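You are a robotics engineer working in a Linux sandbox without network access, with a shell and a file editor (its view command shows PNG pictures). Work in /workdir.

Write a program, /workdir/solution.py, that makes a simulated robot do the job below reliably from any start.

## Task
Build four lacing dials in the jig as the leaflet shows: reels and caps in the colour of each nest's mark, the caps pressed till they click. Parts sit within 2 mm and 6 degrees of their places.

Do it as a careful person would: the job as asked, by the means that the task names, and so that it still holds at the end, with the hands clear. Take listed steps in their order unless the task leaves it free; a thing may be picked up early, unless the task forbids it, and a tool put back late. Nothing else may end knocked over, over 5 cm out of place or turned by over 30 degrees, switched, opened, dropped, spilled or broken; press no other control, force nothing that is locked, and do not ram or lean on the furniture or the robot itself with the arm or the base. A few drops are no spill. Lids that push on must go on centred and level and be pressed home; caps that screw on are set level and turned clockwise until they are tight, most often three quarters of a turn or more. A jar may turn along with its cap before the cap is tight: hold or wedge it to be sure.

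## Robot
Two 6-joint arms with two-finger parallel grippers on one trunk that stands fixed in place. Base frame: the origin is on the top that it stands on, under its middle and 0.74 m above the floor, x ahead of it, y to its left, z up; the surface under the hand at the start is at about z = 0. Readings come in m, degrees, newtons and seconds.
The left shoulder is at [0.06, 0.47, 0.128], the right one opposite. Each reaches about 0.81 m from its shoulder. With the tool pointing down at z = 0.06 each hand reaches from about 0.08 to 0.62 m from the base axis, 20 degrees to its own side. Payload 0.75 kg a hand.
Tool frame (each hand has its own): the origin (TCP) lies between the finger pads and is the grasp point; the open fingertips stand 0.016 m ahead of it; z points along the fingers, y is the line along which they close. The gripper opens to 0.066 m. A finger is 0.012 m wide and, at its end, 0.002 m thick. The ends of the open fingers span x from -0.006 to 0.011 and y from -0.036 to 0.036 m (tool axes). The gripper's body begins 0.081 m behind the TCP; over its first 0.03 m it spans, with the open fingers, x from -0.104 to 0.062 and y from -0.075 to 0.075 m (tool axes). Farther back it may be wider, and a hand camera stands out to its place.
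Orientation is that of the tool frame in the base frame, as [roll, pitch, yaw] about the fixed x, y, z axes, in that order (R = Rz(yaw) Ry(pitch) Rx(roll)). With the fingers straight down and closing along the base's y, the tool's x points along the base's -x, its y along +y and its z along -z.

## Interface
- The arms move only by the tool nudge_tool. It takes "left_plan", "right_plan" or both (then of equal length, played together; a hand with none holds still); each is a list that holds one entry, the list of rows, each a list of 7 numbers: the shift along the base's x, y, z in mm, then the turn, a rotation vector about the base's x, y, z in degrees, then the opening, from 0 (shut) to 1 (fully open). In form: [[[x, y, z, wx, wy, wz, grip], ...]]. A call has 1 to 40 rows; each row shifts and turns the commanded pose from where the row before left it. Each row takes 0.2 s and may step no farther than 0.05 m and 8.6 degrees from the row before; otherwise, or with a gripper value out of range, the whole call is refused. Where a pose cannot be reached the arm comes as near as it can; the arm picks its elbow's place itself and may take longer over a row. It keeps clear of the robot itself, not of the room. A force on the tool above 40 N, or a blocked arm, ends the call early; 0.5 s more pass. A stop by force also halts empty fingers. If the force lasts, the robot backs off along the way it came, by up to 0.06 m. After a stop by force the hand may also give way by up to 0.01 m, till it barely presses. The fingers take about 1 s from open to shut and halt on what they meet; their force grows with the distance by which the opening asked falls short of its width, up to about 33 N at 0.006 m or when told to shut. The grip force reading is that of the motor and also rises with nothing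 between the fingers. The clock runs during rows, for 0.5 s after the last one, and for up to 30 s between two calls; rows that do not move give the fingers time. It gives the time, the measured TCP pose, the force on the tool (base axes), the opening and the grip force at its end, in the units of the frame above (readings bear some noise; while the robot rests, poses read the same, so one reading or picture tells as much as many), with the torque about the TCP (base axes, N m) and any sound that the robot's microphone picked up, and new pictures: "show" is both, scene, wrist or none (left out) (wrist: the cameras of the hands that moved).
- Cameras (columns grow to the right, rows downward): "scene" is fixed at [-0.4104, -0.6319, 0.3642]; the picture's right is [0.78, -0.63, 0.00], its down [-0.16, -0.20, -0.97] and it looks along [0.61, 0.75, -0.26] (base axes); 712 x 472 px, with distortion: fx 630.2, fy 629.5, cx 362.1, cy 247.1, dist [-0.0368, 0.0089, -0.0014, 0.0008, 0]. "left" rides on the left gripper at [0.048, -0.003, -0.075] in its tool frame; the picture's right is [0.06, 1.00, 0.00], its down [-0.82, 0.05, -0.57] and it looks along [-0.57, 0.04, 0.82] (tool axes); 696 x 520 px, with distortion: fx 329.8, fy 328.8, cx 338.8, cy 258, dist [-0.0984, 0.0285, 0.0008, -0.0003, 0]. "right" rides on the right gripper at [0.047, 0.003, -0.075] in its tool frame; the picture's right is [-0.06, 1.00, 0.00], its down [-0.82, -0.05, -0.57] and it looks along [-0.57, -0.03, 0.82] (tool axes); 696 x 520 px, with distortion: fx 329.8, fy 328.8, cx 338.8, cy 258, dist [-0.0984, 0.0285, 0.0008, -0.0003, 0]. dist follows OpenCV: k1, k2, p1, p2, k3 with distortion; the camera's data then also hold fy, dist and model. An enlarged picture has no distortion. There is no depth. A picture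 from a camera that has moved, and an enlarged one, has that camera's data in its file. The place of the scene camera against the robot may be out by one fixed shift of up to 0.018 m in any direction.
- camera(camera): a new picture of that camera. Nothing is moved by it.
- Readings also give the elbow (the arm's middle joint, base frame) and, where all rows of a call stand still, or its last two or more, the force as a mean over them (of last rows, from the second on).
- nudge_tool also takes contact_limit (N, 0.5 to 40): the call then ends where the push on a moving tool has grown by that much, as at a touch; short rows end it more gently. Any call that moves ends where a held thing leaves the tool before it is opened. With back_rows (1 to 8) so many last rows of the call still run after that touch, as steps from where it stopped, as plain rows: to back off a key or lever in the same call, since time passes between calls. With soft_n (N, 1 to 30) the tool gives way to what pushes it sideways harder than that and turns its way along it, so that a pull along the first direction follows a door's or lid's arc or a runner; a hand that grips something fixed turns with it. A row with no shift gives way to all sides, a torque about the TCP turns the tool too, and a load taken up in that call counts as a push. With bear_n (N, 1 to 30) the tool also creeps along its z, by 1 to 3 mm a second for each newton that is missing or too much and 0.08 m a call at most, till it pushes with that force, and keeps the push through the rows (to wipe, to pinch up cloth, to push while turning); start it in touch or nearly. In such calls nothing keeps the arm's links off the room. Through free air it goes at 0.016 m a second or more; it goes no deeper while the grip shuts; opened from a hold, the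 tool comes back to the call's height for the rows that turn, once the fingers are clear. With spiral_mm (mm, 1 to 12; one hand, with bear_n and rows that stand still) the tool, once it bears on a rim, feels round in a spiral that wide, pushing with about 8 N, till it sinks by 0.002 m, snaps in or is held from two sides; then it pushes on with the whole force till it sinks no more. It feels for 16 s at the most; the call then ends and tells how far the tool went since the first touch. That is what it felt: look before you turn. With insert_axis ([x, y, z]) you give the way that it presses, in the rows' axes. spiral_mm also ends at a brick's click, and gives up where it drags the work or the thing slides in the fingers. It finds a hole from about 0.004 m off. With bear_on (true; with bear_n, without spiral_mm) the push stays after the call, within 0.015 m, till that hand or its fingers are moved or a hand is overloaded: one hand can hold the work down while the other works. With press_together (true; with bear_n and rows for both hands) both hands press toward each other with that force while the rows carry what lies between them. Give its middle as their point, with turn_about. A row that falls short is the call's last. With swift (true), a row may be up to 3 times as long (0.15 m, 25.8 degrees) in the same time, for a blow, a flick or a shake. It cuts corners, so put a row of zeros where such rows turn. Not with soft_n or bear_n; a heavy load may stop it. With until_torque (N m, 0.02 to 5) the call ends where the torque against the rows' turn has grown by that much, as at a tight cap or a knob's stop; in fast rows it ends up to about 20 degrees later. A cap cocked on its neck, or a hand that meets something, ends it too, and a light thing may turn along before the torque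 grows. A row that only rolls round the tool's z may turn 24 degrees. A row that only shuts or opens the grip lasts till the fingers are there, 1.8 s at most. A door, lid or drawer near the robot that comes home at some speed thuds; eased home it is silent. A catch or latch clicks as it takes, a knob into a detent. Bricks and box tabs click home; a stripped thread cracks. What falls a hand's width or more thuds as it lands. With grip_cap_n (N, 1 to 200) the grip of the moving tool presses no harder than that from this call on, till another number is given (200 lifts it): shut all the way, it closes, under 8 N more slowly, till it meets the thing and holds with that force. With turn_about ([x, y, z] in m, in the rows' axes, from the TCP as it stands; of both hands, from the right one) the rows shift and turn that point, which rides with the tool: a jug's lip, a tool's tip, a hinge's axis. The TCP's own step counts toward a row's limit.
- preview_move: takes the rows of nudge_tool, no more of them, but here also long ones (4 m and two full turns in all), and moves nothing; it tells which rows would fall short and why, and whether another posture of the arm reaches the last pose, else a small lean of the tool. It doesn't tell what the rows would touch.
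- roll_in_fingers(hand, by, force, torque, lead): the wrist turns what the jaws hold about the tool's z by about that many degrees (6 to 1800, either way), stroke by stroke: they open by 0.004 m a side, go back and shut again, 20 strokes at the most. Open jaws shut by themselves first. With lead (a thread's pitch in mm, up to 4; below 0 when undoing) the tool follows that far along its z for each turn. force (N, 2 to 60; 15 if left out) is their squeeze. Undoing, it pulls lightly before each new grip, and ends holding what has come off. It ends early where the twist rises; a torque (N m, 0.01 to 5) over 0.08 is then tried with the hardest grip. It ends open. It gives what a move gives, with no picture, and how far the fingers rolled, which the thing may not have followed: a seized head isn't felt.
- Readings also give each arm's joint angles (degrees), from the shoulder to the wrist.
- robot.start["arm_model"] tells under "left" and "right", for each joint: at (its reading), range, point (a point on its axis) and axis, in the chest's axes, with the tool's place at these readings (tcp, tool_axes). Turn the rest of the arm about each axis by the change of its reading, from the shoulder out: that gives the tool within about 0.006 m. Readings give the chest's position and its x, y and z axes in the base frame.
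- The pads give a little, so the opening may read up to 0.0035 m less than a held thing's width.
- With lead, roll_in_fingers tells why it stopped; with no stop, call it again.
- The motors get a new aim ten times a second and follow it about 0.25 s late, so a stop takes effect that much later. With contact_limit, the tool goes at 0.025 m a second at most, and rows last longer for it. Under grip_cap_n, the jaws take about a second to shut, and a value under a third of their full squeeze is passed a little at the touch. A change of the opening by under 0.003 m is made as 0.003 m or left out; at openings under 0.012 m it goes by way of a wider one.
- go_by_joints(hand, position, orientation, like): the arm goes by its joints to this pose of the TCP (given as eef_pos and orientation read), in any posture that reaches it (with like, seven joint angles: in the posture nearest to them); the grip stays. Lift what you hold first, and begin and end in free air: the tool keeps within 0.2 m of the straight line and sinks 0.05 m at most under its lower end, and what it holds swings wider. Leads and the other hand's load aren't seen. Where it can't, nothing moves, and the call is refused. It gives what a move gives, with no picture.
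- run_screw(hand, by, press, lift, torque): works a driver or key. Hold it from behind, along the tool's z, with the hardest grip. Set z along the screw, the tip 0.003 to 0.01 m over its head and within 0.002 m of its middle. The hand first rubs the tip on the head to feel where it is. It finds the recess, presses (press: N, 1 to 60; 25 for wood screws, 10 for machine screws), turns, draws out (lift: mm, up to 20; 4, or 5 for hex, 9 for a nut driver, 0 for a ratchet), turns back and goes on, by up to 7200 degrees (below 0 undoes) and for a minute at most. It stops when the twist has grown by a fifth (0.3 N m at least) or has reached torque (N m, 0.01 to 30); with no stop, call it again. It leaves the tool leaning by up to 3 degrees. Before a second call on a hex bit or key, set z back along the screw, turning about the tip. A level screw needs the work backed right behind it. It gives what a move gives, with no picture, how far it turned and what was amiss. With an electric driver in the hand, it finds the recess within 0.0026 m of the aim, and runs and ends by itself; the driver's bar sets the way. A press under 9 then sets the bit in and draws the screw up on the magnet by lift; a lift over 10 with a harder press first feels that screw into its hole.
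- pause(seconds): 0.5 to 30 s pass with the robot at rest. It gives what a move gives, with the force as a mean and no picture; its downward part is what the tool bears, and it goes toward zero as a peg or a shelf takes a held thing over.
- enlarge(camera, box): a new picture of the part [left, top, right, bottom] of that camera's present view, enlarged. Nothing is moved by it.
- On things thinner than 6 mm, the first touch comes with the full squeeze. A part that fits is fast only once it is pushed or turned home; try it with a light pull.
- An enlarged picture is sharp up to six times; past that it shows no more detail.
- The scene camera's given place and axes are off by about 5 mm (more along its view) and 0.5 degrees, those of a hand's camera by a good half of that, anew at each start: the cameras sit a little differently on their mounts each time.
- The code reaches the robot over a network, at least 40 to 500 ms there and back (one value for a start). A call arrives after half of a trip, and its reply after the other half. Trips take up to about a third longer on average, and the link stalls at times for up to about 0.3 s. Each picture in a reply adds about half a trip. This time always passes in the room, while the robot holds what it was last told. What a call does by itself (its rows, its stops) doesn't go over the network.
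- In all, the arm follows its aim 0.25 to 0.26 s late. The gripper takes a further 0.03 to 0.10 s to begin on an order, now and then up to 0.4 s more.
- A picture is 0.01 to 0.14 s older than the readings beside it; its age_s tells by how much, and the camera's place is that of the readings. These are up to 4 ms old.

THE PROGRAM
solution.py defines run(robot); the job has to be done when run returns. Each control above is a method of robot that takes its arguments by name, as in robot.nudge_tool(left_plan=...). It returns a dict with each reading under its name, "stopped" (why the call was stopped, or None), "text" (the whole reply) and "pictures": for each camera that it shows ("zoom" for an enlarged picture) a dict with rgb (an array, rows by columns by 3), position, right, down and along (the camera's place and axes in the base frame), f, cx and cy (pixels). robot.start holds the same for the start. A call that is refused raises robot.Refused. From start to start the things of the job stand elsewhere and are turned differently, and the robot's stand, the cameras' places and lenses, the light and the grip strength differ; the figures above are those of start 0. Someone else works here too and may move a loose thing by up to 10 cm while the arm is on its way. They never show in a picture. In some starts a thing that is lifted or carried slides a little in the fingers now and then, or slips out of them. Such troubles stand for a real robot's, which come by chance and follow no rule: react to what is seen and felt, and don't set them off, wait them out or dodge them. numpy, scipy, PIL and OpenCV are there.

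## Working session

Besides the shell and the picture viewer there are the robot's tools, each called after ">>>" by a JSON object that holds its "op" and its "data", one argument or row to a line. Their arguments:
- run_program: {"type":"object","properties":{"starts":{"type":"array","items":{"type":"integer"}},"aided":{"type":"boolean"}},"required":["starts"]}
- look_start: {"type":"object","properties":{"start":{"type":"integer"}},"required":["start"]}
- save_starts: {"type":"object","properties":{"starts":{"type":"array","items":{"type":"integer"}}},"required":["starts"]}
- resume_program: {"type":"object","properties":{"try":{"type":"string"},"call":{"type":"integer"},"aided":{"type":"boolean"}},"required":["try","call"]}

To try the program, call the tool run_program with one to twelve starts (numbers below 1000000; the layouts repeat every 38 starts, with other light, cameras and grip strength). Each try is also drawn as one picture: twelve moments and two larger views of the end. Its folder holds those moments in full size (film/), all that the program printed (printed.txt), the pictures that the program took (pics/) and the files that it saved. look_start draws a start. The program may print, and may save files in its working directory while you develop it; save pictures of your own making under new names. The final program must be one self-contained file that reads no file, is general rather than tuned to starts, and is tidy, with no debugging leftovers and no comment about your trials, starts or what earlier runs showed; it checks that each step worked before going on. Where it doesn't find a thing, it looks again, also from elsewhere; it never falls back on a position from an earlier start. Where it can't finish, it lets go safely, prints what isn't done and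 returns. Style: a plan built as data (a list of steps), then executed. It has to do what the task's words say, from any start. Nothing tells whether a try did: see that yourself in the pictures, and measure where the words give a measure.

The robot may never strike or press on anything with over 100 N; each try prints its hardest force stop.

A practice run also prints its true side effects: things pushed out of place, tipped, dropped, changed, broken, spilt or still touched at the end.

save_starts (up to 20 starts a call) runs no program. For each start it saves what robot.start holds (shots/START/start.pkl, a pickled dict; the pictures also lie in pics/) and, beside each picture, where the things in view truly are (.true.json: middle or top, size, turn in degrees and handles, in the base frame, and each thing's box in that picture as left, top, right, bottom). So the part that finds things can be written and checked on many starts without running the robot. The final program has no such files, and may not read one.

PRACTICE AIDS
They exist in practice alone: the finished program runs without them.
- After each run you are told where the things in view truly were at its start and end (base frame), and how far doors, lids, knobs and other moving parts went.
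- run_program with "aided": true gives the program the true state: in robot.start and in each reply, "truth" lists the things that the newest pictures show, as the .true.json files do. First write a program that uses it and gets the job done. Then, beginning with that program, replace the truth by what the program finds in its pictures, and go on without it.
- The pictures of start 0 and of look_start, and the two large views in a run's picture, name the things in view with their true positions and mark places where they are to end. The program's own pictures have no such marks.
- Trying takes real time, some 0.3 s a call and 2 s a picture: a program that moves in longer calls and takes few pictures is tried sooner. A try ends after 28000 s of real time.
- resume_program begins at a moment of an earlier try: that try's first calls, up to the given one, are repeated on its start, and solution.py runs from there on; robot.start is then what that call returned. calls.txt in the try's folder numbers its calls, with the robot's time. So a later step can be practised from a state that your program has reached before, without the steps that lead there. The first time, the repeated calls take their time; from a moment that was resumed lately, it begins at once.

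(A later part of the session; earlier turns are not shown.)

```bash
cd /workdir && cat src/00_head.py src/40_arm.py
```

```text
"""Build four lacing dials in the jig: housing, reel, ratchet ring and cap in each nest.

Lengths are in mm and angles in radians unless a name says otherwise.  The arms' own readings are
a few degrees off, so each arm is calibrated against the jig, and every part is brought to its
place by what the hand's camera sees of both the part and the jig.
"""
import copy
from dataclasses import dataclass, replace
from functools import cache
from itertools import chain, permutations, product

import cv2
import numpy as np
from scipy.optimize import least_squares
from scipy.spatial.transform import Rotation

DEG = np.pi / 180
UP = np.array([0.0, 0.0, 1.0])


# ---------------------------------------------------------------------------- poses

def turn(vector):
    return cv2.Rodrigues(np.asarray(vector, float))[0]


def turn_vector(matrix):
    return Rotation.from_matrix(matrix).as_rotvec()


def wrap(angle, period=2 * np.pi):
    return (angle + period / 2) % period - period / 2


class Pose:
    """A rigid frame: `a @ b` chains frames, `a(points)` maps points out of the frame."""

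    def __init__(self, R=None, t=(0, 0, 0)):
        self.R = np.eye(3) if R is None else np.asarray(R, float)
        self.t = np.array(t, float)

    @classmethod
    def flat(cls, x, y, z=0.0, yaw=0.0):
        return cls(turn(UP * yaw), (x, y, z))

    def __matmul__(self, other):
        return Pose(self.R @ other.R, self(other.t))

    def __call__(self, points):
        return np.asarray(points, float) @ self.R.T + self.t

    def inverse(self):
        return Pose(self.R.T, -self.t @ self.R)

    def nudged(self, step):
        """The frame shifted by step[:3] and turned by step[3:], both in its own axes."""
        return self @ Pose(turn(step[3:]), step[:3])

    def step_to(self, other):
        between = self.inverse() @ other
        return np.r_[between.t, turn_vector(between.R)]

    def shifted(self, shift):
        return Pose(self.R, self.t + shift)

    @property
    def yaw(self):
        return np.arctan2(self.R[1, 0], self.R[0, 0])

    @property
    def tilt(self):
        return np.arccos(np.clip(self.R[2, 2], -1, 1))


# ---------------------------------------------------------------------------- the arms

JOINTS = [0, 1, 3, 4, 5, 6]
FRICTION = np.array([0.18, 0.62, 0.46, 0.2, 0.22, 0.2]) * DEG   # how far each joint trails its aim
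SAG = np.array([0, 0.002, 0.0015, 0, 0, 0]) * DEG               # and sags, a mm of the wrist's overhang
STIFFNESS = np.array([43, 265, 227, 10, 37, 10]) * 1000.0       # of each joint, N mm a radian
INWARD_SWING, OUTWARD_SWING = 75.0 * DEG, 55.0 * DEG           # how far the robot lets its base joints go
WRIST = np.array([0.0, 0.0, -200.0])
FINGERS_DOWN = np.diag([-1.0, 1.0, -1.0])


def grip_point(lean):
    """The point between the fingertips that is set on a part's axis; it is lower on a leaning hand."""
    return TIP + (np.clip(lean / (10 * DEG), -3, 3), 0, 0)


def hand_pose(stance):
    """The tool's pose for a stance (x, y, z of the grip point, yaw, lean away from the camera)."""
    axes = turn(UP * stance[3]) @ turn((0, -stance[4], 0)) @ FINGERS_DOWN
    return Pose(axes, stance[:3] - axes @ grip_point(stance[4]))


def squared_up(columns):
    return Rotation.from_matrix(np.column_stack(columns)).as_matrix()


class Arm:
    """One arm: its kinematics, its calibration, and moves that allow for its joints' friction."""

    def __init__(self, robot, name):
        self.robot, self.name, self.side = robot, name, 1 if name == "left" else -1
        model, chest = robot.start["arm_model"][name], np.array(robot.start["chest position"])
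        self.reference = np.radians(model["at"])[JOINTS]
        self.limits = np.radians(model["range"])[JOINTS]
        self.pivots = (np.array(model["point"])[JOINTS] + chest) * 1000
        self.axes = np.array([a / np.linalg.norm(a) for a in np.array(model["axis"])[JOINTS]])
        self.reference_tool = Pose(squared_up(model["tool_axes"]), (model["tcp"] + chest) * 1000)
        self.errors = np.zeros(12)          # six joint offsets, then the camera mount's
        self.grip = 1.0
        self.held = None                    # the part in the fingers, posed in the tool's frame
        self.heard = ""
        self.read(robot.start)
        self.aim = self.aim_for(self.angles)        # the commanded pose, as far as it is known
        picture = robot.start["pictures"][name]
        camera = Pose(squared_up([picture[k] for k in ("right", "down", "along")]),
                      np.array(picture["position"]) * 1000)
        self.given_mount = self.chain(self.angles)[0].inverse() @ camera

    def chain(self, angles):
        """The tool's pose at these joint angles, and its Jacobian."""
        link, pivots, axes = Pose(), [], []
        for pivot, axis, angle in zip(self.pivots, self.axes, angles - self.reference):
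            pivots.append(link(pivot))
            axes.append(link.R @ axis)
            spin = turn(axis * angle)
            link = link @ Pose(spin, pivot - spin @ pivot)
        tool = link @ self.reference_tool
        return tool, np.c_[np.cross(axes, tool.t - pivots), axes].T

    def solve(self, pose, angles):
        """The joint angles near the given ones that reach the pose, or None."""
        for _ in range(25):
            tool, jacobian = self.chain(angles)
            step = np.linalg.lstsq(jacobian, np.r_[pose.t - tool.t, turn_vector(pose.R @ tool.R.T)])[0]
            angles = angles + step / max(1, np.abs(step).max() / 0.4)
            if np.abs(step).max() < 1e-4:
                return angles
        return None

    def bearing(self, point):
        return np.arctan2(point[1] - self.pivots[0, 1], point[0] - self.pivots[0, 0])

    def angles_for(self, stance, elbow=24 * DEG, swing=INWARD_SWING):
        """The joint readings at which the hand truly has this stance, or None if out of reach."""
        pose = hand_pose(stance)
        bearing = self.bearing(pose(WRIST))
        if not -OUTWARD_SWING < -self.side * bearing - self.errors[0] < swing:
            return None
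        seed = np.array([-self.side * bearing, 0.2, 1.6, 0, 1.3, self.side * (stance[3] - bearing)])
        angles = self.solve(pose, seed)
        if angles is None:
            return None
        angles = angles - self.errors[:6]
        room = np.minimum(angles - self.limits[:, 0], self.limits[:, 1] - angles)
        return angles if room.min() > 3 * DEG and room[2] > elbow else None

    def read(self, reply):
        self.reply = reply
        self.heard += str(reply.get("heard") or "")
        axes = Rotation.from_euler("xyz", reply[f"{self.name}_orientation"], degrees=True).as_matrix()
        coarse = np.radians(reply[f"{self.name}_joint angles"])[JOINTS]
        fine = self.solve(Pose(axes, np.array(reply[f"{self.name}_eef_pos"]) * 1000), coarse)
        self.angles = coarse if fine is None else fine
        self.opening = reply[f"{self.name}_grip_width"] * 1000

    def tool_with(self, errors):
        return self.chain(self.angles + errors[:6])[0]

    def mount_with(self, errors):
        return self.given_mount.nudged(errors[6:])

    @property
    def tool(self):
        return self.tool_with(self.errors)

    @property
    def mount(self):
        return self.mount_with(self.errors)

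    @property
    def stance(self):
        tool = self.tool
        rough = self.bearing(tool(WRIST)) + self.side * self.angles[5]
        yaw = rough + wrap(np.arctan2(-tool.R[0, 1], tool.R[1, 1]) - rough)
        lean = np.arctan2(-tool.R[2, 0], -tool.R[2, 2])
        return np.r_[tool(grip_point(lean)), yaw, lean]

    def aim_for(self, angles, lead=0.0):
        """The pose to command so that the soft joints carry the arm at these readings."""
        tool, jacobian = self.chain(angles)
        overhang = jacobian.T @ np.r_[UP, np.cross(tool(WRIST) - tool.t, UP)]
        return self.chain(angles + SAG * overhang + lead)[0]

    def led(self, path):
        """Aims that lead a path of joint readings by what the joints will trail."""
        leads = FRICTION * np.clip(np.diff([self.angles, *path], axis=0) / (0.1 * DEG), -1, 1)
        return [self.aim_for(angles, lead) for angles, lead in zip(path, leads)]

    def rows(self, aims, longest=(45.0, 8.0)):
        """Rows that take the commanded pose through these aims, in steps the robot accepts."""
        rows = []
        for a, b in zip([self.aim, *aims], aims):
            step = np.array([b.t - a.t, turn_vector(b.R @ a.R.T) / DEG])
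            count = int(np.max(np.linalg.norm(step, axis=1) / longest)) + 1
            rows += [[*(step.ravel() / count).tolist(), self.grip]] * count
        return rows

    def may_follow(self, path):
        """Whether the robot, which keeps clear of itself, would go along this path."""
        rows = self.rows(self.led(path[::-1][::len(path) // 36 + 1][::-1]), longest=np.inf)
        return "every row is in reach" in self.robot.preview_move(**{f"{self.name}_plan": [rows]})["text"]

    def send(self, aims, rest=1):
        """Run the aims; False if the robot stopped or fell short on the way."""
        rows = self.rows(aims) + [[0.0] * 6 + [self.grip]] * rest
        for first in range(0, len(rows), 40):
            self.read(self.robot.nudge_tool(**{f"{self.name}_plan": [rows[first:first + 40]]}))
            if self.reply["stopped"] or "out of reach" in self.reply["text"]:
                self.aim = self.aim_for(self.angles)
                return False
        self.aim = aims[-1] if aims else self.aim
        return True

    def follow(self, path, most=8.0):
        """Go along a path of joint readings, and learn from a miss of up to `most` mm at its end."""
        if not self.send(self.led(path)):
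            return False
        wanted, got = self.chain(path[-1])[0], self.chain(self.angles)[0]
        keep('move', arm=self.name, miss=got.t - wanted.t, long=len(path), aim=self.aim)  #D
        spin = np.clip(turn_vector(got.R @ wanted.R.T), -DEG, DEG)
        self.aim = Pose(turn(spin / 2) @ self.aim.R, self.aim.t + np.clip(got.t - wanted.t, -most, most) / 2)
        return True

    def line(self, pose, step):
        """A straight path to a true pose of the tool nearby."""
        tool, angles, path = self.tool, self.angles + self.errors[:6], []
        whole = tool.step_to(pose)
        count = int(max(np.linalg.norm(whole[:3]) / step, np.linalg.norm(whole[3:]) / (5 * DEG))) + 1
        for share in np.linspace(0, 1, count + 1)[1:]:
            angles = self.solve(tool.nudged(whole * share), angles)
            if angles is None:
                raise Setback("a place is out of the arm's reach")
            path.append(angles - self.errors[:6])
        return path

    def move(self, pose, step=8.0):
        if not self.follow(self.line(pose, step), most=2.5):
            raise Setback(f"the {self.name} hand was stopped")

    def push(self, pose, step=4.0):
        """Aim at a pose that something may keep the tool from; the soft joints make the push light."""
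        if not self.send(self.led(self.line(pose, step))):
            raise Setback(f"the {self.name} hand was stopped")

    def bear(self, angles, newtons, point):
        """Press straight down through a point, from the posture with these joint readings."""
        tool, jacobian = self.chain(angles + self.errors[:6])
        force = -UP * newtons
        lead = jacobian.T @ np.r_[force, np.cross(point - tool.t, force)] / STIFFNESS
        step = self.aim.step_to(self.aim_for(angles, lead))
        return self.send([self.aim.nudged(step * share) for share in (0.25, 0.5, 0.75, 1)], rest=2)

    def relax(self):
        self.send([self.aim_for(self.angles)])

    def set_opening(self, opening):
        self.grip = float(np.clip(opening / FULL_OPENING, 0, 1))
        self.send([], rest=2)

    def grips(self, part):
        """Whether the opening is that of a grip on this part; a fallen one may be caught at a slant."""
        excess = self.opening + 1.2 - part.width
        return -6 < excess < 18 if part.fallen else abs(excess) < 2.5

    def view_of(self, picture):
        to_camera = self.mount.inverse()
        return View(picture, self.tool @ self.mount, [to_camera(o) for o in finger_outlines(self.opening)])

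    def look(self):
        reply = self.robot.camera(camera=self.name)
        if f"{self.name}_eef_pos" in reply:
            self.read(reply)
        return self.view_of(reply["pictures"][self.name])

    def look_closely(self, view, point, half_height):
        """An enlarged picture round a point that the view shows."""
        half = half_height * view.focal[0] / view.pose.inverse()(point)[2] * np.array([4 / 3, 1])
        half = np.minimum(half, view.size / 2 - 1)
        middle = np.clip(view.project(point), half, view.size - half)
        box = [int(v) for v in np.r_[middle - half, middle + half]]
        picture = self.robot.enlarge(camera=self.name, box=box)["pictures"]["zoom"]
        return self.view_of(picture)


class Setback(Exception):
    """Something did not go as meant; the step is tried again."""


class Calibration:
    """A running least-squares estimate of the jig's place and of both arms' errors."""

    def __init__(self, arms):
        self.arms = arms
        arm_spread = np.r_[np.array([0.8, 0.7, 0.8, 2, 1.5, 5]) * DEG, [2.2] * 3, [0.3 * DEG] * 3]
        self.root = np.diag(1 / np.r_[1000, 1000, 3, arm_spread, arm_spread])
        self.state = np.zeros(27)

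    @property
    def jig(self):
        return self.jig_in(self.state)

    @staticmethod
    def jig_in(state):
        return Pose.flat(state[0], state[1], JIG_TOP, state[2])

    def errors_in(self, state, arm):
        return state[3:].reshape(2, 12)[self.arms.index(arm)]

    def absorb(self, misses, limit=60):
        """Take in a measurement, given as its misses in standard errors, unless it is far off."""
        result = least_squares(lambda s: np.r_[misses(s), self.root @ (s - self.state)], self.state,
                               method="lm")
        if 2 * result.cost > limit:
            return False
        self.state, self.root = result.x, np.linalg.qr(result.jac, mode="r")
        for arm in self.arms:
            arm.errors = self.errors_in(self.state, arm)
        return True

    @staticmethod
    def whitener(fit, slack):
        """Scales a step of a fitted pose to standard errors, with slack added to the fit's own."""
        spread = np.linalg.inv(fit.weight + 1e-6 * np.eye(6)) + np.diag(np.square(slack))
        return np.linalg.cholesky(np.linalg.inv(spread)).T

    def expect_jig(self, pose):
        self.state[:3] = *pose.t[:2], pose.yaw

    def saw_jig(self, arm, fit):
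        scale = self.whitener(fit, [0.6] * 3 + [0.25 * DEG] * 3)

        def misses(state):
            errors = self.errors_in(state, arm)
            camera = arm.tool_with(errors) @ arm.mount_with(errors)
            return scale @ fit.pose.step_to(camera.inverse() @ self.jig_in(state))

        return self.absorb(misses)

    def saw_fingers(self, arm, fit):
        def misses(state):
            return (arm.mount_with(self.errors_in(state, arm))(fit.pose(TIP)) - TIP) / 0.5

        return self.absorb(misses)

    def saw_on_bench(self, arm, fit):
        def misses(state):
            errors = self.errors_in(state, arm)
            return (arm.tool_with(errors) @ arm.mount_with(errors))(fit.pose.t)[2:] / 1.0

        return self.absorb(misses, limit=25)
```

```bash
cd /workdir && cat src/80_job.py
```

```text
# ---------------------------------------------------------------------------- the job

JIG_SEARCH = ((228, 10, 195, 0), (292, 25, 180, 0), (230, 100, 220, 0), (230, 30, 200, -180),
              (300, 110, 220, 0), (300, 60, 220, -180), (250, 100, 240, -90), (250, 100, 240, 80))
SURVEY = ((280, 120, 0), (280, 320, 90), (280, 370, 30), (280, 420, -30), (160, 220, -120),
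          (200, 170, -180))
HOME = (270, 430, 170)
RELAY_COST = 15.0
FEELERS = ((0, 0), (0, 0), (0.7, 0), (-0.7, 0), (0, 0.7), (0, -0.7))    # shifts for tries at a seat


def tool_for(arm, place):
    """The tool's pose, nearest to its present one, that puts the held part at a place."""
    spin = (place.inverse() @ arm.tool @ arm.held.pose).yaw
    if arm.held.kind is HOUSING:
        spin -= wrap(spin, np.pi)
    return place @ Pose.flat(0, 0, 0, spin) @ arm.held.pose.inverse()


def held_miss(arm, target):
    """How far the held part's foot is from where it would be with the tool at a target."""
    return (arm.tool @ arm.held.pose).t - (target @ arm.held.pose).t


class Job:
    def __init__(self, robot):
        self.robot = robot
        self.arms = [Arm(robot, "left"), Arm(robot, "right")]
        self.bench = Bench(self.arms)
        self.calibration = self.bench.calibration

    def go(self, arm, goal, then=()):
        for other in self.arms:
            if other is not arm:
                self.park(other)
        go(self.bench, arm, goal, then)

    def park(self, arm):
        home = stance_at(HOME[0], HOME[1] * arm.side, HOME[2])
        if apart(arm.stance, home) > 30:
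            go(self.bench, arm, home)

    # ------------------------------------------------------------------------ looking

    def view_from(self, arm, stance):
        """A picture from a stance, or None if the hand does not get there."""
        arm.grip = 1.0
        try:
            self.go(arm, stance)
        except Setback:
            return None
        return arm.look()

    def views_of(self, place, heights, arms=None):
        """Pictures of a place, each from the next of these heights and from another side."""
        used = []
        for height in heights:
            options = []
            for arm, yaw, back in product(arms or self.arms, YAWS[::2], (10, 60, 130)):
                if all(abs(wrap(yaw - other)) > 50 * DEG for other in used[-2:]):
                    stance = facing(arm, (*(place[:2] - back * turn(UP * yaw)[:2, 0]), height), yaw)
                    cost = (strain(self.bench, arm, stance) + back / 20 + apart(arm.stance, place) / 100
                            + abs(wrap(yaw - self.bench.jig.yaw)))
                    options += [(cost, arm, stance)] if cost < np.inf else []
            for _, arm, stance in sorted(options, key=lambda option: option[0])[:3]:
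                view = self.view_from(arm, stance)
                if view:
                    used.append(stance[3])
                    yield arm, view
                    break

    def calibrate(self, hand):
        """Find the fingers in the hand's picture, then the jig from several sides."""
        arm, bench = self.arms[hand], self.bench
        fingers = fit_fingers(self.robot.start["pictures"][arm.name], arm)
        for yaw in (0, -0.6, 0.6):
            if fingers.share > 0.7 and self.calibration.saw_fingers(arm, fingers):
                break
            self.go(arm, stance_at(250, 320 * arm.side, 150, yaw))
            fingers = fit_fingers(arm.look().picture, arm)
        stances = [stance_at(x, y * arm.side, z, yaw * arm.side * DEG) for x, y, z, yaw in JIG_SEARCH]
        if bench.marks:
            x, y, _ = bench.jig((-40, 0, 0))
            place = (max(x, 200), arm.side * max(y * arm.side, 25), 180)
            stances.insert(0, facing(arm, place, bench.jig.yaw))
        for stance in stances:
            view = self.view_from(arm, stance)
            marks, fit = view and find_jig(view) or (None, None)
            if fit and not bench.marks:
                self.calibration.expect_jig(view.pose @ fit.pose)
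            if fit and self.calibration.saw_jig(arm, fit):
                bench.marks = marks
                break
        else:
            raise Setback("the jig was not found")
        bench.note(arm, arm.view_of(view.picture))
        nest = max((bench.jig((-5, y, 0)) for y in NEST_Y), key=lambda place: place[1] * arm.side)
        for _, view in self.views_of(nest, (80, 130, 110, 190), [arm]):
            fit = bench.fit_jig(arm, view, 10)
            trace('calib', fit and round(fit.share, 2), arm.stance)  #D
            if fit:
                self.calibration.saw_jig(arm, fit)
        log(arm.name, round(fingers.share, 2), arm.errors[:6] / DEG, arm.errors[6:9], bench.jig.t)  #D

    def tour(self, arm, shift=0):
        """Pictures that cover this hand's half of the bench."""
        for x, y, z, yaw in np.insert(SURVEY, 2, 240, axis=1) + shift:
            view = self.view_from(arm, stance_at(x, y * arm.side, z, yaw * arm.side * DEG))
            if view:
                yield arm, view

    def survey(self, hand):
        for arm, view in self.tour(self.arms[hand]):
            self.bench.note(arm, view)
        trace([(p.colour[0]+p.kind.name[:2],int(p.pose.t[0]),int(p.pose.t[1])) for p in self.bench.loose])  #D
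        keep('map',gap=self.bench.leaflet_gap,bare=self.bench.seen_bare,pale=self.bench.seen_pale)  #D

    def search(self, kind, colour):
        """Look for a part where such parts were last seen, then over the whole bench."""
        bench = self.bench
        shift = np.random.uniform((-30, -40, -70, -30), (50, 40, 0, 30))
        last_seen = [part.pose.t for part in bench.missing[::-1] if part.is_a(kind, colour)][:2]
        tours = [self.views_of(place, (170, 200, 170)) for place in last_seen]
        for arm, view in chain(*tours, *(self.tour(arm, shift) for arm in self.arms)):
            bench.note(arm, view)
            if any(part.is_a(kind, colour) for part in bench.loose) or self.hunt(arm, view, kind, colour):
                return
        raise Setback(f"no {colour} {kind.name} is in sight")

    def identify(self, arm, view, guess):
        """How a part truly lies that seems to lie so, by an enlarged picture; or None."""
        kind, colour, point = guess.kind, guess.colour, guess.middle
        close = arm.look_closely(view, point, kind.radius + 20)
        guesses = self.bench.guesses(arm, close, kind, colour, [point], count=14)
        keep('fallen', kind=kind.name, colour=colour, arm=arm.name, guess=guess.pose, cam=close.pose, mount=arm.mount, opening=arm.opening, point=point, jig=self.bench.jig, green=self.bench.green[arm], known=[(p.kind.name, p.colour, p.pose.R, p.pose.t) for p in self.bench.loose + self.bench.built()])  #D
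        if not guesses or guesses[0][0] < 0.45:
            log('identify', kind.name, 'no', guesses and round(guesses[0][0], 2), point, true_near(self.robot, point, guess))  #D
            return None
        part, share = fit_fallen(close, [Part(kind, colour, pose) for _, pose in guesses] + [guess])
        log('identify', kind.name, round(guesses[0][0], 2), round(share, 2), part.middle, round(part.pose.tilt / DEG), round(part.lowest, 1), true_near(self.robot, part.middle, part))  #D
        NOTES[-1][2]['pose'] = ('pose', (close.pose.inverse() @ part.pose).R, (close.pose.inverse() @ part.pose).t)  #D
        return self.bench.rested(part, close.pose.t) if share > 0.52 else None

    def hunt(self, arm, view, kind, colour):
        """Look all over a view for a part that may lie anyhow; True if it was found."""
        keep('hunt', kind=kind.name, colour=colour, arm=arm.name, cam=view.pose, mount=arm.mount, opening=arm.opening, jig=self.bench.jig, green=self.bench.green[arm], known=[(p.kind.name, p.colour, p.pose.R, p.pose.t) for p in self.bench.loose + self.bench.built()])  #D
        tried = []
        for score, pose in self.bench.guesses(arm, view, kind, colour, self.bench.tiles(view)):
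            guess = Part(kind, colour, pose)
            if score > 0.4 and len(tried) < 3 and all(apart(guess.middle, other) > 14 for other in tried):
                tried.append(guess.middle)
                part = self.identify(arm, view, guess)
                if part:
                    self.bench.take_in(part)
                    return True
        return False

    def find_dropped(self):
        """Look for the part that fell: round the place where it did, then along the jig."""
        bench, part = self.bench, self.bench.dropped
        places = [(part.middle, (100, 130, 170))] + [(bench.jig((0, y, 0)), (110, 110)) for y in (70, -70)]
        views = (pair for place, heights in places for pair in self.views_of(place, heights))
        if not any(self.hunt(arm, view, part.kind, part.colour) for arm, view in views):
            bench.missing.append(part)
        bench.dropped = None

    def sight_jig(self, arm, view):
        """The jig's pose as this hand sees it from where it stands."""
        fit = self.bench.fit_jig(arm, view, 4) or self.bench.fit_jig(arm, view, 10)
        if fit is None:
            raise Setback("the jig does not show")
        trace('jig', (view.pose @ fit.pose).t - self.bench.jig.t, (view.pose @ fit.pose).tilt / DEG, fit.matched, round(fit.share, 2))  #D
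        keep('jig', pose=fit.pose)  #D
        self.calibration.saw_jig(arm, fit)
        return arm.tool @ arm.mount @ fit.pose

    # ------------------------------------------------------------------------ picking

    def settle(self, arm, target, slack, tries=5, point=TIP):
        """Correct until a point of the tool is within slack (sideways, upward) of its target."""
        for _ in range(tries):
            arm.move(target)
            miss = arm.tool(point) - target(point)
            trace('  settle', miss, turn_vector(arm.tool.R @ target.R.T) / DEG)  #D
            if np.hypot(*miss[:2]) < slack[0] and abs(miss[2]) < slack[1]:
                break
        return miss

    def examine(self, arm, view, part):
        """Find from close by just where a part stands that was seen upright on the bench."""
        bench, kind = self.bench, part.kind
        found = [p for p in bench.note(arm, view) if p.is_a(kind, part.colour) and apart(p.pose.t, part.pose.t) < 14]
        if not found:
            if part in bench.loose:
                bench.lose(part)
            raise Setback(f"the {kind.name} is not where it was")
        part = found[0]
        close = arm.look_closely(view, part.middle, kind.radius + 9)
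        fit = fit_shape([close], part.shape, close.pose.inverse() @ part.pose, spread_of(kind, 4, 3, 0.4, 10), 3)
        keep('standing', kind=kind.name, colour=part.colour, arm=arm.name, pose=fit.pose, cam=view.pose, mount=arm.mount, opening=arm.opening)  #D
        trace('standing', kind.name, part.pose.t, (view.pose @ fit.pose).t, round(fit.share, 2), fit.matched)  #D
        part.pose = close.pose @ fit.pose
        if fit.share < 0.65 or kind in (RING, CAP) and not shows_its_top(close, part):
            return self.examine_fallen(arm, view, part)
        self.calibration.saw_on_bench(arm, fit)
        part.pose = arm.tool @ arm.mount @ fit.pose
        return part

    def examine_fallen(self, arm, view, part):
        """Find from close by just how a part lies; it is a setback if that is not as was thought."""
        bench, kind = self.bench, part.kind
        bench.loose.remove(part)
        seen = self.identify(arm, view, part)
        if seen is None:
            bench.dropped = part
            raise Setback(f"the {kind.name} does not show clearly")
        pose = seen.pose
        bench.take_in(seen)
        if (seen not in bench.loose or seen.fallen != part.fallen or apart(seen.middle, part.middle) > 14
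                or pose.R[:, 2] @ part.pose.R[:, 2] < np.cos(14 * DEG)):
            raise Setback(f"the {kind.name} lies otherwise than it seemed")
        seen.pose = pose
        return seen

    def pick(self, hold, part):
        """Look at a loose part from just above, then grip it."""
        arm, bench = hold.arm, self.bench
        arm.grip = hold.opening / FULL_OPENING
        height = np.interp(hold.stance[4], (20 * DEG, 55 * DEG), (52, 36)) + max(part.lowest, 0)
        bench.failed.append(hold)
        self.go(arm, raised(hold.stance, height), hold.margins)
        bench.failed.pop()
        part = (self.examine_fallen if part.fallen else self.examine)(arm, arm.look(), part)
        bench.failed.append(hold)
        stance = stance_round(arm, part, *hold.stance[3:])
        if bench.clearance(stance, hold.opening, part, part.floor) < 0.8:
            raise Setback(f"something stands too near the {part.kind.name}")
        self.grip(arm, part, hand_pose(stance), grip_point(stance[4]))
        bench.loose.remove(part)
        bench.failed.pop()

    def grip(self, arm, part, target, point):
        """Lower the open fingers round a part that was just seen, and shut them."""
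        over = np.vstack(part.hulls())[:, 2].max() + 5 - target(point)[2]
        self.settle(arm, target.shifted(UP * over), (2.2, 4), point=point)
        if self.settle(arm, target.shifted(UP * 3), (1.8, 2), 3, point)[2] > 3.0:
            raise Setback(f"the fingers met something at the {part.kind.name}")
        self.settle(arm, target, (1.5, 0.8), 4, point)
        opening = arm.grip * FULL_OPENING
        arm.set_opening(0)
        trace('grip', arm.opening, arm.reply[arm.name + '_grasp_force'], arm.tool(point) - target(point))  #D
        if not arm.grips(part):
            arm.set_opening(opening)
            raise Setback(f"the fingers missed the {part.kind.name}")
        arm.held = part.moved(arm.tool.inverse())
        arm.held.pose.t[1] -= arm.held.waist[1]

    def measure_held(self, arm, view):
        """Find how the part sits in the fingers."""
        held, kind = arm.held, arm.held.kind
        if not arm.grips(held):
            raise Setback(f"the {kind.name} has slipped")
        close = arm.look_closely(view, arm.tool(held.middle), kind.radius + 7)
        fit = fit_held(close, held.moved(arm.mount.inverse()), arm.mount.R[1])
        keep('held', kind=kind.name, colour=held.colour, arm=arm.name, pose=fit.pose, cam=view.pose, mount=arm.mount, opening=arm.opening)  #D
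        step = held.pose.step_to(arm.mount @ fit.pose)  #D
        (log if fit.share < 0.6 or np.abs(step[:3]).max() > 1.8 else trace)('held', kind.name, (arm.mount @ fit.pose).t, step[:3], step[3:] / DEG, round(fit.share, 2), fit.matched)  #D
        if fit.share < 0.5:
            raise Setback(f"the {kind.name} sits askew in the fingers")
        held.pose = arm.mount @ fit.pose

    def let_go(self, arm, spare=8):
        arm.relax()
        part, arm.held = arm.held.moved(arm.tool), None
        arm.set_opening(part.width + spare)
        return part

    def set_down(self, hold):
        """Put the held part on the bench: upright if it nearly is, else as the hold turns it."""
        arm, bench, kind = hold.arm, self.bench, hold.arm.held.kind
        bench.failed.append(hold)
        self.go(arm, raised(hold.stance, hold.stance[2] + 38), hold.margins)
        bench.note(arm, arm.look())
        if any(apart(p.pose.t, hold.stance) < p.kind.radius + kind.radius + 6 for p in bench.loose):
            raise Setback("the free spot is taken")
        if not arm.grips(arm.held):
            raise Setback(f"the {kind.name} has slipped")
        target = hand_pose(hold.stance)
        if (target @ arm.held.pose).tilt < 8 * DEG and not arm.held.fallen:
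            target = tool_for(arm, Pose.flat(*hold.stance[:2], 0, (arm.tool @ arm.held.pose).yaw))
        target = target.shifted(UP * -arm.held.moved(target).lowest)
        self.settle(arm, target.shifted(UP * 7), (3, 2), 3)
        for depth in (1.5, 4.0):
            arm.push(target.shifted(UP * -depth))
            if held_miss(arm, target)[2] < 0.5:
                break
        trace('set down', held_miss(arm, target), arm.held.moved(arm.tool).pose.tilt / DEG)  #D
        part = self.let_go(arm, 14 if arm.held.fallen else 8)
        bench.failed.pop()
        if part.fallen or part.pose.tilt > 10 * DEG:
            bench.dropped = part
        else:
            bench.take_in(part)

    # ------------------------------------------------------------------------ placing

    def target_at_seat(self, arm, nest):
        """The tool's pose that seats the held part, by what the camera now shows of part and jig."""
        view = arm.look()
        jig = self.sight_jig(arm, view)
        self.measure_held(arm, view)
        return tool_for(arm, jig @ self.bench.seat(nest, arm.held.kind))

    def try_entry(self, arm, target):
        """Line the held part up just over its place and lower it lightly; True if it went in."""
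        kind = arm.held.kind
        way = kind.entry - kind.seat
        self.settle(arm, target.shifted(UP * (way + 2.4)), (0.7, 1.2), 5, arm.held.pose.t)
        before = held_miss(arm, target)  #D
        for depth in (2.8, 4.0):
            arm.push(target.shifted(UP * (way - depth)))
            trace('  try', kind.name, before - UP * way, held_miss(arm, target) - UP * way)  #D
            if held_miss(arm, target)[2] < way - (1.3 if kind is HOUSING else 2.0):
                return True
        return False

    def lower(self, arm, target):
        """Lower a part that has gone in to its seat; the reel only until the fingers near the housing."""
        rest = 15.5 - arm.held.pose.inverse()(TIP)[2] if arm.held.kind is REEL else -1.0
        for depth in (0, 1.5):
            if held_miss(arm, target)[2] > rest + 1.6:
                arm.push(target.shifted(UP * (rest - depth)))
        trace('  in', arm.held.kind.name, held_miss(arm, target), arm.reply[arm.name + '_ft_force'])  #D
        return held_miss(arm, target)[2] < max(rest, 0) + 2.8

    def press(self, arm):
        """Press the held cap ever harder; True once it has been heard to snap home."""
        angles, point = arm.angles, arm.tool(arm.held.pose.t)
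        for newtons in (8, 15, 21, 27, 33):
            if has_snapped(arm) or not arm.bear(angles, newtons, point):
                break
            trace('  press', newtons, arm.tool(arm.held.pose.t) - point, arm.reply[arm.name + '_ft_force'], arm.heard)  #D
        arm.bear(arm.angles, 0, point)
        return has_snapped(arm)

    def insert(self, arm, nest):
        """Bring the held part from just over its nest down to its seat."""
        kind, arm.heard = arm.held.kind, ""
        for shift in FEELERS:
            self.tries = getattr(self, 'tries', 0) + 1  #D
            target = self.target_at_seat(arm, nest).shifted((*shift, 0))
            down = self.try_entry(arm, target) and self.lower(arm, target)
            if down and kind is RING:
                between = arm.tool.inverse() @ self.target_at_seat(arm, nest)
                trace('  check', between.t, between.tilt / DEG)  #D
                down = between.tilt < 6 * DEG
            if kind is CAP:
                down = has_snapped(arm) or held_miss(arm, target)[2] < 5 and self.press(arm)
            if down:
                return
            arm.move(target.shifted(UP * (kind.entry - kind.seat + 9)))
        raise Setback(f"the {kind.name} would not go in")

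    def inspect(self, arm, view, part, seat):
        """Where a part lies that should be at a seat, in the jig's frame; None if it does not show."""
        jig = self.sight_jig(arm, view)
        close = arm.look_closely(view, jig(seat(UP * part.kind.height / 2)), 28)
        to_camera = close.pose.inverse() @ jig
        fit = fit_shape([close], part.kind.nested(part.colour), to_camera @ seat,
                        spread_of(part.kind, 2, 2, 3, 3), 3)
        keep('seated', kind=part.kind.name, colour=part.colour, pose=fit.pose, guess=to_camera @ seat, cam=close.pose, mount=arm.mount, opening=arm.opening)  #D
        step = seat.step_to(to_camera.inverse() @ fit.pose)  #D
        log('seated', part.kind.name[:4], arm.name[0], self.__dict__.pop('tries', 0), step[:3], step[3:] / DEG, round(fit.share, 2), fit.matched, true_near(self.robot, self.bench.jig(seat.t), part))  #D
        return to_camera.inverse() @ fit.pose if fit.share > 0.45 else None

    def place(self, hold, nest):
        """Put the held part in its nest, and see that it sits there."""
        arm, bench, kind = hold.arm, self.bench, hold.arm.held.kind
        seat, dial = bench.seat(nest, kind), bench.dials[nest]
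        bench.failed.append(hold)
        self.go(arm, raised(hold.stance, hold.stance[2] + kind.entry - kind.seat + 12), hold.margins)
        self.insert(arm, nest)
        part = replace(self.let_go(arm), pose=seat)
        dial.append(part)
        arm.move(arm.tool.shifted(UP * 36), step=12)
        pose = self.inspect(arm, arm.look(), part, seat)
        if pose and is_seated(kind, pose, seat):
            part.pose = Pose.flat(*(pose.t + seat.t)[:2] / 2, kind.seat)
        elif kind is not CAP:
            bench.dropped = dial.pop().moved(bench.jig)
            raise Setback(f"the {kind.name} does not sit in its place")
        bench.failed.pop()

    def routes_for(self, part, nest):
        """The ways to get a part on toward a nest: (cost, first hold, second hold, ends at the nest)."""
        if part.fallen:
            return [(route_cost(r), *r, False) for r in righting_routes(self.bench, part)]
        routes = [(route_cost(r), *r, True) for r in direct_routes(self.bench, part, nest)]
        if min((route[0] for route in routes), default=np.inf) > RELAY_COST + 10:
            routes += [(route_cost(r) + RELAY_COST, *r, False) for r in relay_routes(self.bench, part, nest)]
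        return routes

    def next_move(self, kind, nest):
        """Choose a part for a nest and its route; one that lies on the jig goes first."""
        bench, colour = self.bench, self.bench.colour_for(nest, kind)
        if not any(part.is_a(kind, colour) for part in bench.loose):
            self.search(kind, colour)
        parts = [part for part in bench.loose if part.is_a(kind, colour)]
        for choice in ([part for part in parts if part.fallen], [part for part in parts if not part.fallen]):
            options = [(cost - bench.jig.inverse()(part.pose.t)[1] / 30, part, *route)
                       for part in choice for cost, *route in self.routes_for(part, nest)]
            if options:
                cost, part, start, end, direct = min(options, key=lambda option: option[0])  #D
                (trace if direct and cost < 15 else log)('==', nest, part.colour, kind.name, start.arm.name, np.int32(start.stance[:3]), np.int32(start.stance[3:] / DEG), 'direct' if direct else 'right' if part.fallen else 'relay', np.int32(end.stance[:3]), np.int32(end.stance[3:] / DEG), round(cost, 1))  #D
                return min(options, key=lambda option: option[0])[1:]
        raise Setback(f"no hand gets at a {colour} {kind.name}")

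    def fit_part(self, kind, nest):
        """Bring a part to its nest, by way of the bench if one hand cannot do it in one go."""
        for _ in range(12):
            if self.bench.dropped:
                self.find_dropped()
            if len(self.bench.dials[nest]) > KINDS.index(kind):
                return
            part, start, end, direct = self.next_move(kind, nest)
            try:
                self.pick(start, part)
            except NoWay:
                self.bench.failed.append(start)
                continue
            if direct:
                return self.place(end, nest)
            self.set_down(end)
        raise Setback(f"the {kind.name} did not get within reach of its nest")

    # ------------------------------------------------------------------------ finishing

    def recover(self):
        """After a setback: lift the hands into the open, and stand what is still held on the bench."""
        for arm in self.arms:
            if arm.held and arm.opening < arm.held.width - 6:
                self.bench.dropped, arm.held = arm.held.moved(arm.tool), None
            lifted = raised(arm.stance, TRAVEL)
            for stance in (lifted, toward(lifted, np.array([300, 250 * arm.side]), 25)):
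                if arm.stance[2] < 2 * TRAVEL:
                    arm.follow(arm.line(hand_pose(stance), 12))
            if arm.held:
                lean = arm.stance[4]
                hold = hold_at_free_spot(self.bench, arm, arm.held.moved(arm.tool), lean, arm, LEANS[:5])
                if hold is None:
                    raise Setback("there is no free spot on the bench")
                self.set_down(hold)

    def withdraw(self):
        for arm in self.arms:
            self.park(arm)


def has_snapped(arm):
    return "snap" in arm.heard or "click" in arm.heard
```

```bash
cd /workdir && cat src/60_bench.py src/70_moves.py
```

```text
# ---------------------------------------------------------------------------- the bench

CELL = 5.0
LEAFLET_LEAN, LEAFLET_HEIGHT = 0.35, 275.0
BODY = np.array([(x, y, z) for z in (-81, -150) for x in (-35, 25) for y in (-75, -38, 0, 38, 75)]
                + [(x, y, z) for z in (-81, -150) for x in (-104, -70) for y in (-25, 25)]
                + [(x, y, z) for x, z in ((45, -66), (57, -68), (62, -81)) for y in (-16, 0, 16)])


@cache
def hand_points(opening):
    """Points on the outside of the fingers and of the gripper's body, in the tool's frame."""
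    fingers = [(x, side * (opening / 2 + out), TIP[2] - rise)
               for rise in (0, 4, 8, 13, 19, 26, 40, 60) for side in (1, -1)
               for x in np.linspace(-1 - 0.36 * rise, 10 + 0.2 * rise, 3) for out in (0, 3 + 0.44 * rise)]
    return np.vstack([fingers, BODY])


def gap_to_box(points, box):
    return np.linalg.norm(np.maximum(np.maximum(box[0] - points, points - box[1]), 0), axis=1)


def gap_to_tube(points, radius, top, stretch=0.0, foot=-np.inf):
    out = np.hypot(np.maximum(np.abs(points[:, 0]) - stretch, 0), points[:, 1]) - radius
    return np.hypot(np.maximum(out, 0), points[:, 2] - np.clip(points[:, 2], foot, top))


class Bench:
    """What the cameras have shown so far: loose parts, the dials in the jig, and the leaflet."""

    def __init__(self, arms):
        self.arms = arms
        self.calibration = Calibration(arms)
        self.marks = None
        self.loose = []
        self.dials = [[] for _ in NEST_Y]       # the parts in each nest, posed in the jig's frame
        self.green = {}
        self.failed = []                        # holds that did not work
        self.missing = []                       # parts as they were last seen before they went
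        self.dropped = None                     # a part that fell and has not been seen since
        self.extent = np.zeros((2, 2))          # the box round all parts seen, which lies on the bench
        x, y = np.meshgrid(*(np.arange(low, high, CELL) for low, high in BENCH.T), indexing="ij")
        self.cells = np.stack([x, y, 0 * x], -1)
        self.seen_bare, self.seen_pale = np.zeros((2, *x.shape), bool)
        self.leaflet_gap = np.full(x.shape, 1000.0)

    @property
    def jig(self):
        return self.calibration.jig

    def built(self):
        return [part.moved(self.jig) for dial in self.dials for part in dial]

    def seat(self, nest, kind):
        """Where a part belongs, in the jig's frame: in the nest, or on the housing's axis."""
        x, y = self.dials[nest][0].pose.t[:2] if self.dials[nest] else (0, NEST_Y[nest])
        return Pose.flat(x, y, kind.seat)

    def colour_for(self, nest, kind):
        return kind.colours[0] if len(kind.colours) == 1 else self.marks[nest]

    def known_hulls(self, arm):
        """Hulls round the parts in the jig, those that have fallen, and the one in this hand."""
        parts = self.built() + [part for part in self.loose if part.fallen]
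        parts += [arm.held.moved(arm.tool)] if arm.held else []
        return [hull for part in parts for hull in part.hulls(2.5)]

    def masks(self, arm, view):
        green = bench_colour(view)
        if green is not None:
            self.green[arm] = green
        return colour_masks(view, self.green[arm])

    def note(self, arm, view):
        """Bring the map up to date with a view; returns the loose parts that it shows."""
        view = view.without([self.jig(corners(PLATE + [(-2, -2, 0), (2, 2, 1)]))] + self.known_hulls(arm))
        masks = self.masks(arm, view)
        self.note_leaflet(view, masks)
        found = find_parts(view, masks)
        for old in [part for part in self.loose if not part.fallen]:
            new = min(found, key=lambda part: apart(part.pose.t, old.pose.t), default=None)
            if new and apart(new.pose.t, old.pose.t) < 20:
                if apart(new.pose.t, old.pose.t) < 10 and new.doubt > 1.5 * old.doubt:
                    found[found.index(new)] = old
                self.loose.remove(old)
            elif is_gone(view, masks, old):
                self.lose(old)
        self.loose += found
        places = np.vstack([self.extent, *(part.pose.t[:2] for part in found)])
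        self.extent = np.array([places.min(axis=0), places.max(axis=0)])
        return found

    def tiles(self, view):
        """Points over the bench and the jig that this view shows from near by."""
        step = round(TILE / CELL - 0.5)
        points = self.cells[::step, ::step].reshape(-1, 3)
        points = points + np.outer(np.where(gap_to_box(self.jig.inverse()(points), PLATE) < 10, 25, 9), UP)
        rays = view.pose.t - points
        near = np.linalg.norm(rays[:, :2], axis=1) < 1.1 * view.pose.t[2]
        unhidden = np.all([self.gap_to_leaflet(points + rays * share) > 0 for share in (0, 0.15, 0.3)], axis=0)
        return points[near & unhidden & view.shows(view.project(points))]

    def guesses(self, arm, view, kind, colour, points, count=1):
        """Scored poses, best first, in which a part that is not on the map may lie near these points."""
        masks = colour_masks(view, self.green[arm])
        parts, mask = self.loose + self.built(), masks[..., COLOURS.index(colour)]
        alike = [hull for part in parts if part.colour == colour for hull in part.hulls(1.0)]
        alike += [self.jig(corners(np.array([(MARK_X[0] - 1, y - 19, 0), (MARK_X[1] + 1, y + 19, 0)])))
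                  for y, mark in zip(NEST_Y, self.marks) if mark == colour]
        edges = joined([jig_shape(self.marks, range(4)).inner, *plate_edges(-JIG_TOP)]).moved(self.jig)
        known = view.covered_by([edges.points] + [hull for part in parts for hull in part.hulls(3.0)])
        layers = np.float32(np.dstack([mask, mask * (1 - view.covered_by(alike)), view.near(edges, 1.8),
                                       np.maximum(masks[..., 0], known)]))
        guesses = [guess for point in points for guess in guesses_near(view, layers, kind, colour, point, count)]
        return sorted(guesses, key=lambda guess: -guess[0])

    def rested(self, part, eye):
        """A part that was made out in a picture, slid along the line of sight onto the surface that
        it nearly rests on; None if it cannot lie so, or is on the map already."""
        in_jig = self.jig.inverse()(part.middle)
        inside = np.minimum(in_jig - PLATE[0], PLATE[1] - in_jig)[:2].min()
        floors = [floor for floor, may in ((0.0, inside < 5), (JIG_TOP - 0.7, inside > -5)) if may]
        rise = min((part.lowest - floor for floor in floors), key=abs)
        others = [other for other in self.loose + self.built() if other.is_a(part.kind, part.colour)]
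        if (not -9 < rise < (30 if inside > -15 else 8)
                or any(np.linalg.norm(other.middle - part.middle) < 6.5 for other in others)):
            return None
        ray = part.middle - eye
        return replace(part, pose=part.pose.shifted(-0.7 * rise * ray / ray[2])) if rise < 5 else part

    def take_in(self, part):
        """Enter a part that was found after a fall: as seated in a nest, as standing, or as fallen."""
        in_jig = part.moved(self.jig.inverse())
        for nest, dial in enumerate(self.dials):
            seat = self.seat(nest, part.kind)
            due = len(dial) == KINDS.index(part.kind) and part.colour == self.colour_for(nest, part.kind)
            if due and part.kind is not CAP and is_seated(part.kind, in_jig.pose, seat):
                dial.append(Part(part.kind, part.colour, seat))
                return
        part.fallen = part.pose.tilt > 10 * DEG or part.lowest > 5
        over_jig = gap_to_box(in_jig.middle[None] * (1, 1, 0), PLATE)[0] == 0
        part.floor = JIG_TOP * over_jig
        if not part.fallen:
            part.pose, part.doubt = Pose.flat(*part.pose.t[:2], 0, part.pose.yaw), 300.0
        self.loose.append(part)

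    def lose(self, part):
        self.loose = [other for other in self.loose if other is not part]
        self.missing.append(part)

    def note_leaflet(self, view, masks):
        """The leaflet is the large pale patch behind the jig that no view has shown as bare."""
        in_camera = view.pose.inverse()(self.cells)
        pixels = view.pixels(in_camera)
        shown = view.shows(pixels) & (in_camera[..., 2] > 0.6 * np.linalg.norm(in_camera, axis=-1))
        bare = cv2.erode(masks[..., 0], np.ones((7, 7), np.uint8))
        self.seen_bare |= shown & (view.sample(bare, pixels) > 0.5)
        self.seen_pale |= shown & (view.sample(masks[..., 0], pixels) < 0.5)
        patch = np.uint8(self.seen_pale & ~self.seen_bare & (self.jig.inverse()(self.cells)[..., 0] > 50))
        patch = cv2.morphologyEx(patch, cv2.MORPH_OPEN, np.ones((15, 15), np.uint8))
        self.leaflet_gap = np.minimum(cv2.distanceTransform(1 - patch, cv2.DIST_L2, 5), 200) * CELL

    def gap_to_leaflet(self, points):
        shifted = points[:, :2] - np.outer(points[:, 2], LEAFLET_LEAN * self.jig.R[:2, 0])
        cell = np.clip(np.int32((shifted - BENCH[0]) / CELL + 0.5), 0, np.array(self.leaflet_gap.shape) - 1)
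        return np.maximum(self.leaflet_gap[cell[:, 0], cell[:, 1]], points[:, 2] - LEAFLET_HEIGHT)

    def gap_to_tall(self, points, hands=()):
        """The least distance from these points to the leaflet, the post, the arms' bases and
        these hands."""
        gaps = [self.gap_to_leaflet(points), gap_to_tube(points, 45, 60), gap_to_tube(points, 28, 600)]
        gaps += [gap_to_tube(points - arm.pivots[0] * (1, 1, 0), 70, 150) for arm in self.arms]
        gaps += [gap_to_tube(points - hand * (1, 1, 0), 130, 600) for hand in hands]
        return min(gap.min() for gap in gaps)

    def clearance(self, stance, opening, ignored, floor):
        """The least distance from a hand to the arms' base plates, the parts, and the jig unless
        that is the floor on which it works."""
        points = hand_pose(stance)(hand_points(opening))
        gaps = [gap_to_box(self.jig.inverse()(points + UP * 6 * (floor > 0)), PLATE).min()]
        gaps += [gap_to_tube(points - arm.pivots[0] * (1, 1, 0), 105, 12).min() for arm in self.arms]
        for part in self.loose + self.built():
            if part is not ignored and apart(part.pose.t, points[0]) < 200:
                local = part.pose.inverse()(points)
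                gaps += [gap_to_tube(local, outer, high, stretch, low).min()
                         for _, outer, low, high, stretch in part.shape.solids]
        return min(gaps)

    def free_spots(self, kind, ignored):
        """Places seen bare in front of the robot where a part could stand, and the room there."""
        spots = self.cells[::2, ::2][self.seen_bare[::2, ::2]]
        x, y = spots[:, 0], np.abs(spots[:, 1])
        spots = spots[(y < 300) & (x > 200 - 0.25 * y) & (x < min(460, self.extent[1, 0] + 20))]
        gaps = [gap_to_box(self.jig.inverse()(spots), PLATE) - 5]
        gaps += [np.linalg.norm(spots - other.pose.t, axis=1) - other.kind.radius
                 for other in self.loose if other is not ignored]
        room = np.min(gaps, axis=0) - kind.radius
        return spots[room > 9], room[room > 9]

    def fit_jig(self, arm, view, search):
        empty = [nest for nest, dial in enumerate(self.dials) if not dial]
        view = view.without(self.known_hulls(arm))
        pose = view.pose.inverse() @ self.jig
        for reach in (search, 1.2):
            fit = fit_shape([view], jig_shape(self.marks, empty), pose, [5] * 3 + [DEG] * 3, reach)
            pose = fit.pose
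        return fit if fit.share > 0.55 and fit.matched > 50 else None


def apart(a, b):
    return np.hypot(a[0] - b[0], a[1] - b[1])


def is_seated(kind, pose, seat):
    between = seat.inverse() @ pose
    highest = 4.0 if kind is REEL else 1.8
    square = kind is not HOUSING or abs(wrap(between.yaw, np.pi)) < 5 * DEG
    return (np.hypot(*between.t[:2]) < 1.7 and -5 < between.t[2] < highest
            and between.tilt < 5.5 * DEG and square)


def is_gone(view, masks, part):
    """Whether the view shows bare bench where the part was."""
    points = np.vstack(part.hulls())
    if view.pose.inverse()(points)[:, 2].min() < 20 or view.shows(view.project(points)).mean() < 0.9:
        return False
    return masks[view.covered_by(part.hulls()) > 0, 0].mean() > 0.8

# ---------------------------------------------------------------------------- getting about

TRAVEL = 62.0                   # fingertip height at which a carried part clears everything low
HUBS = ((250, 300), (230, 170), (330, 420), (190, 260))     # open places to turn at, y to the arm's side


def stance_at(x, y, z, yaw=0.0, lean=0.0):
    return np.array([x, y, z, yaw, lean], float)


def raised(stance, z):
    return np.r_[stance[:2], max(stance[2], z), stance[3:]]


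def toward(stance, place, distance):
    way = np.r_[place[:2] - stance[:2], 0, 0, 0]
    return stance + way * min(1, distance / np.linalg.norm(way))


def stances_along(waypoints):
    stances = []
    for start, end in zip(waypoints, waypoints[1:]):
        way = end - start
        count = np.ceil(max(np.linalg.norm(way[:3]) / 28, np.abs(way[3:]).max() / (6 * DEG)) - 0.02)
        if count:
            shares = np.linspace(0, 1, int(count) + 2)[1:]
            stances += [start + way * (0.5 * s + 0.25 - 0.25 * np.cos(np.pi * s)) for s in shares]
    return stances or [waypoints[-1]]


def ways_to(arm, goal):
    """Lists of waypoints to a stance, shortest first: straight, or by way of an open place."""
    start = arm.stance
    first, last = raised(start, TRAVEL), raised(goal, TRAVEL)
    middles = [[]]
    for x, y in HUBS:
        hub = np.array([x, y * arm.side, (first[2] + last[2]) / 2])
        middles += [[np.r_[hub, (first[3:] + last[3:]) / 2]], [np.r_[hub, first[3:]], np.r_[hub, last[3:]]]]
    if apart(start, goal) < 10 and np.abs(start[3:] - goal[3:]).max() < 10 * DEG:
        return [[start, goal]]
    return sorted(([start, first, *middle, last, goal] for middle in middles),
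                  key=lambda way: len(stances_along(way)))


def find_path(bench, arm, goal, then=()):
    """A path of joint readings to a stance that keeps clear of all tall things, or None.

    The stances in `then` must be in reach from its end as well."""
    points = hand_points(FULL_OPENING)
    ends, hands = [arm.stance, goal, *then], [other.tool.t for other in bench.arms if other is not arm]
    needed = min(25, min(bench.gap_to_tall(hand_pose(end)(points), hands) for end in ends) - 3)
    refusals = 0
    for way in ways_to(arm, goal):
        stances = stances_along(way)
        if any(bench.gap_to_tall(hand_pose(stance)(points), hands) < needed for stance in stances):
            continue
        path = [arm.angles_for(stance, 12 * DEG, INWARD_SWING + DEG) for stance in [*stances, *then]]
        if any(angles is None for angles in path):
            continue
        if arm.may_follow(path):
            return path[:len(stances)]
        refusals += 1
        if refusals == 2:
            break
    return None


class NoWay(Setback):
    """The hand stayed where it was, as no way led to its goal."""


def go(bench, arm, goal, then=()):
    path = find_path(bench, arm, goal, then)
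    if path is None:
        raise NoWay(f"the {arm.name} hand found no way")
    if not arm.follow(path):
        raise Setback(f"the {arm.name} hand was stopped")
```

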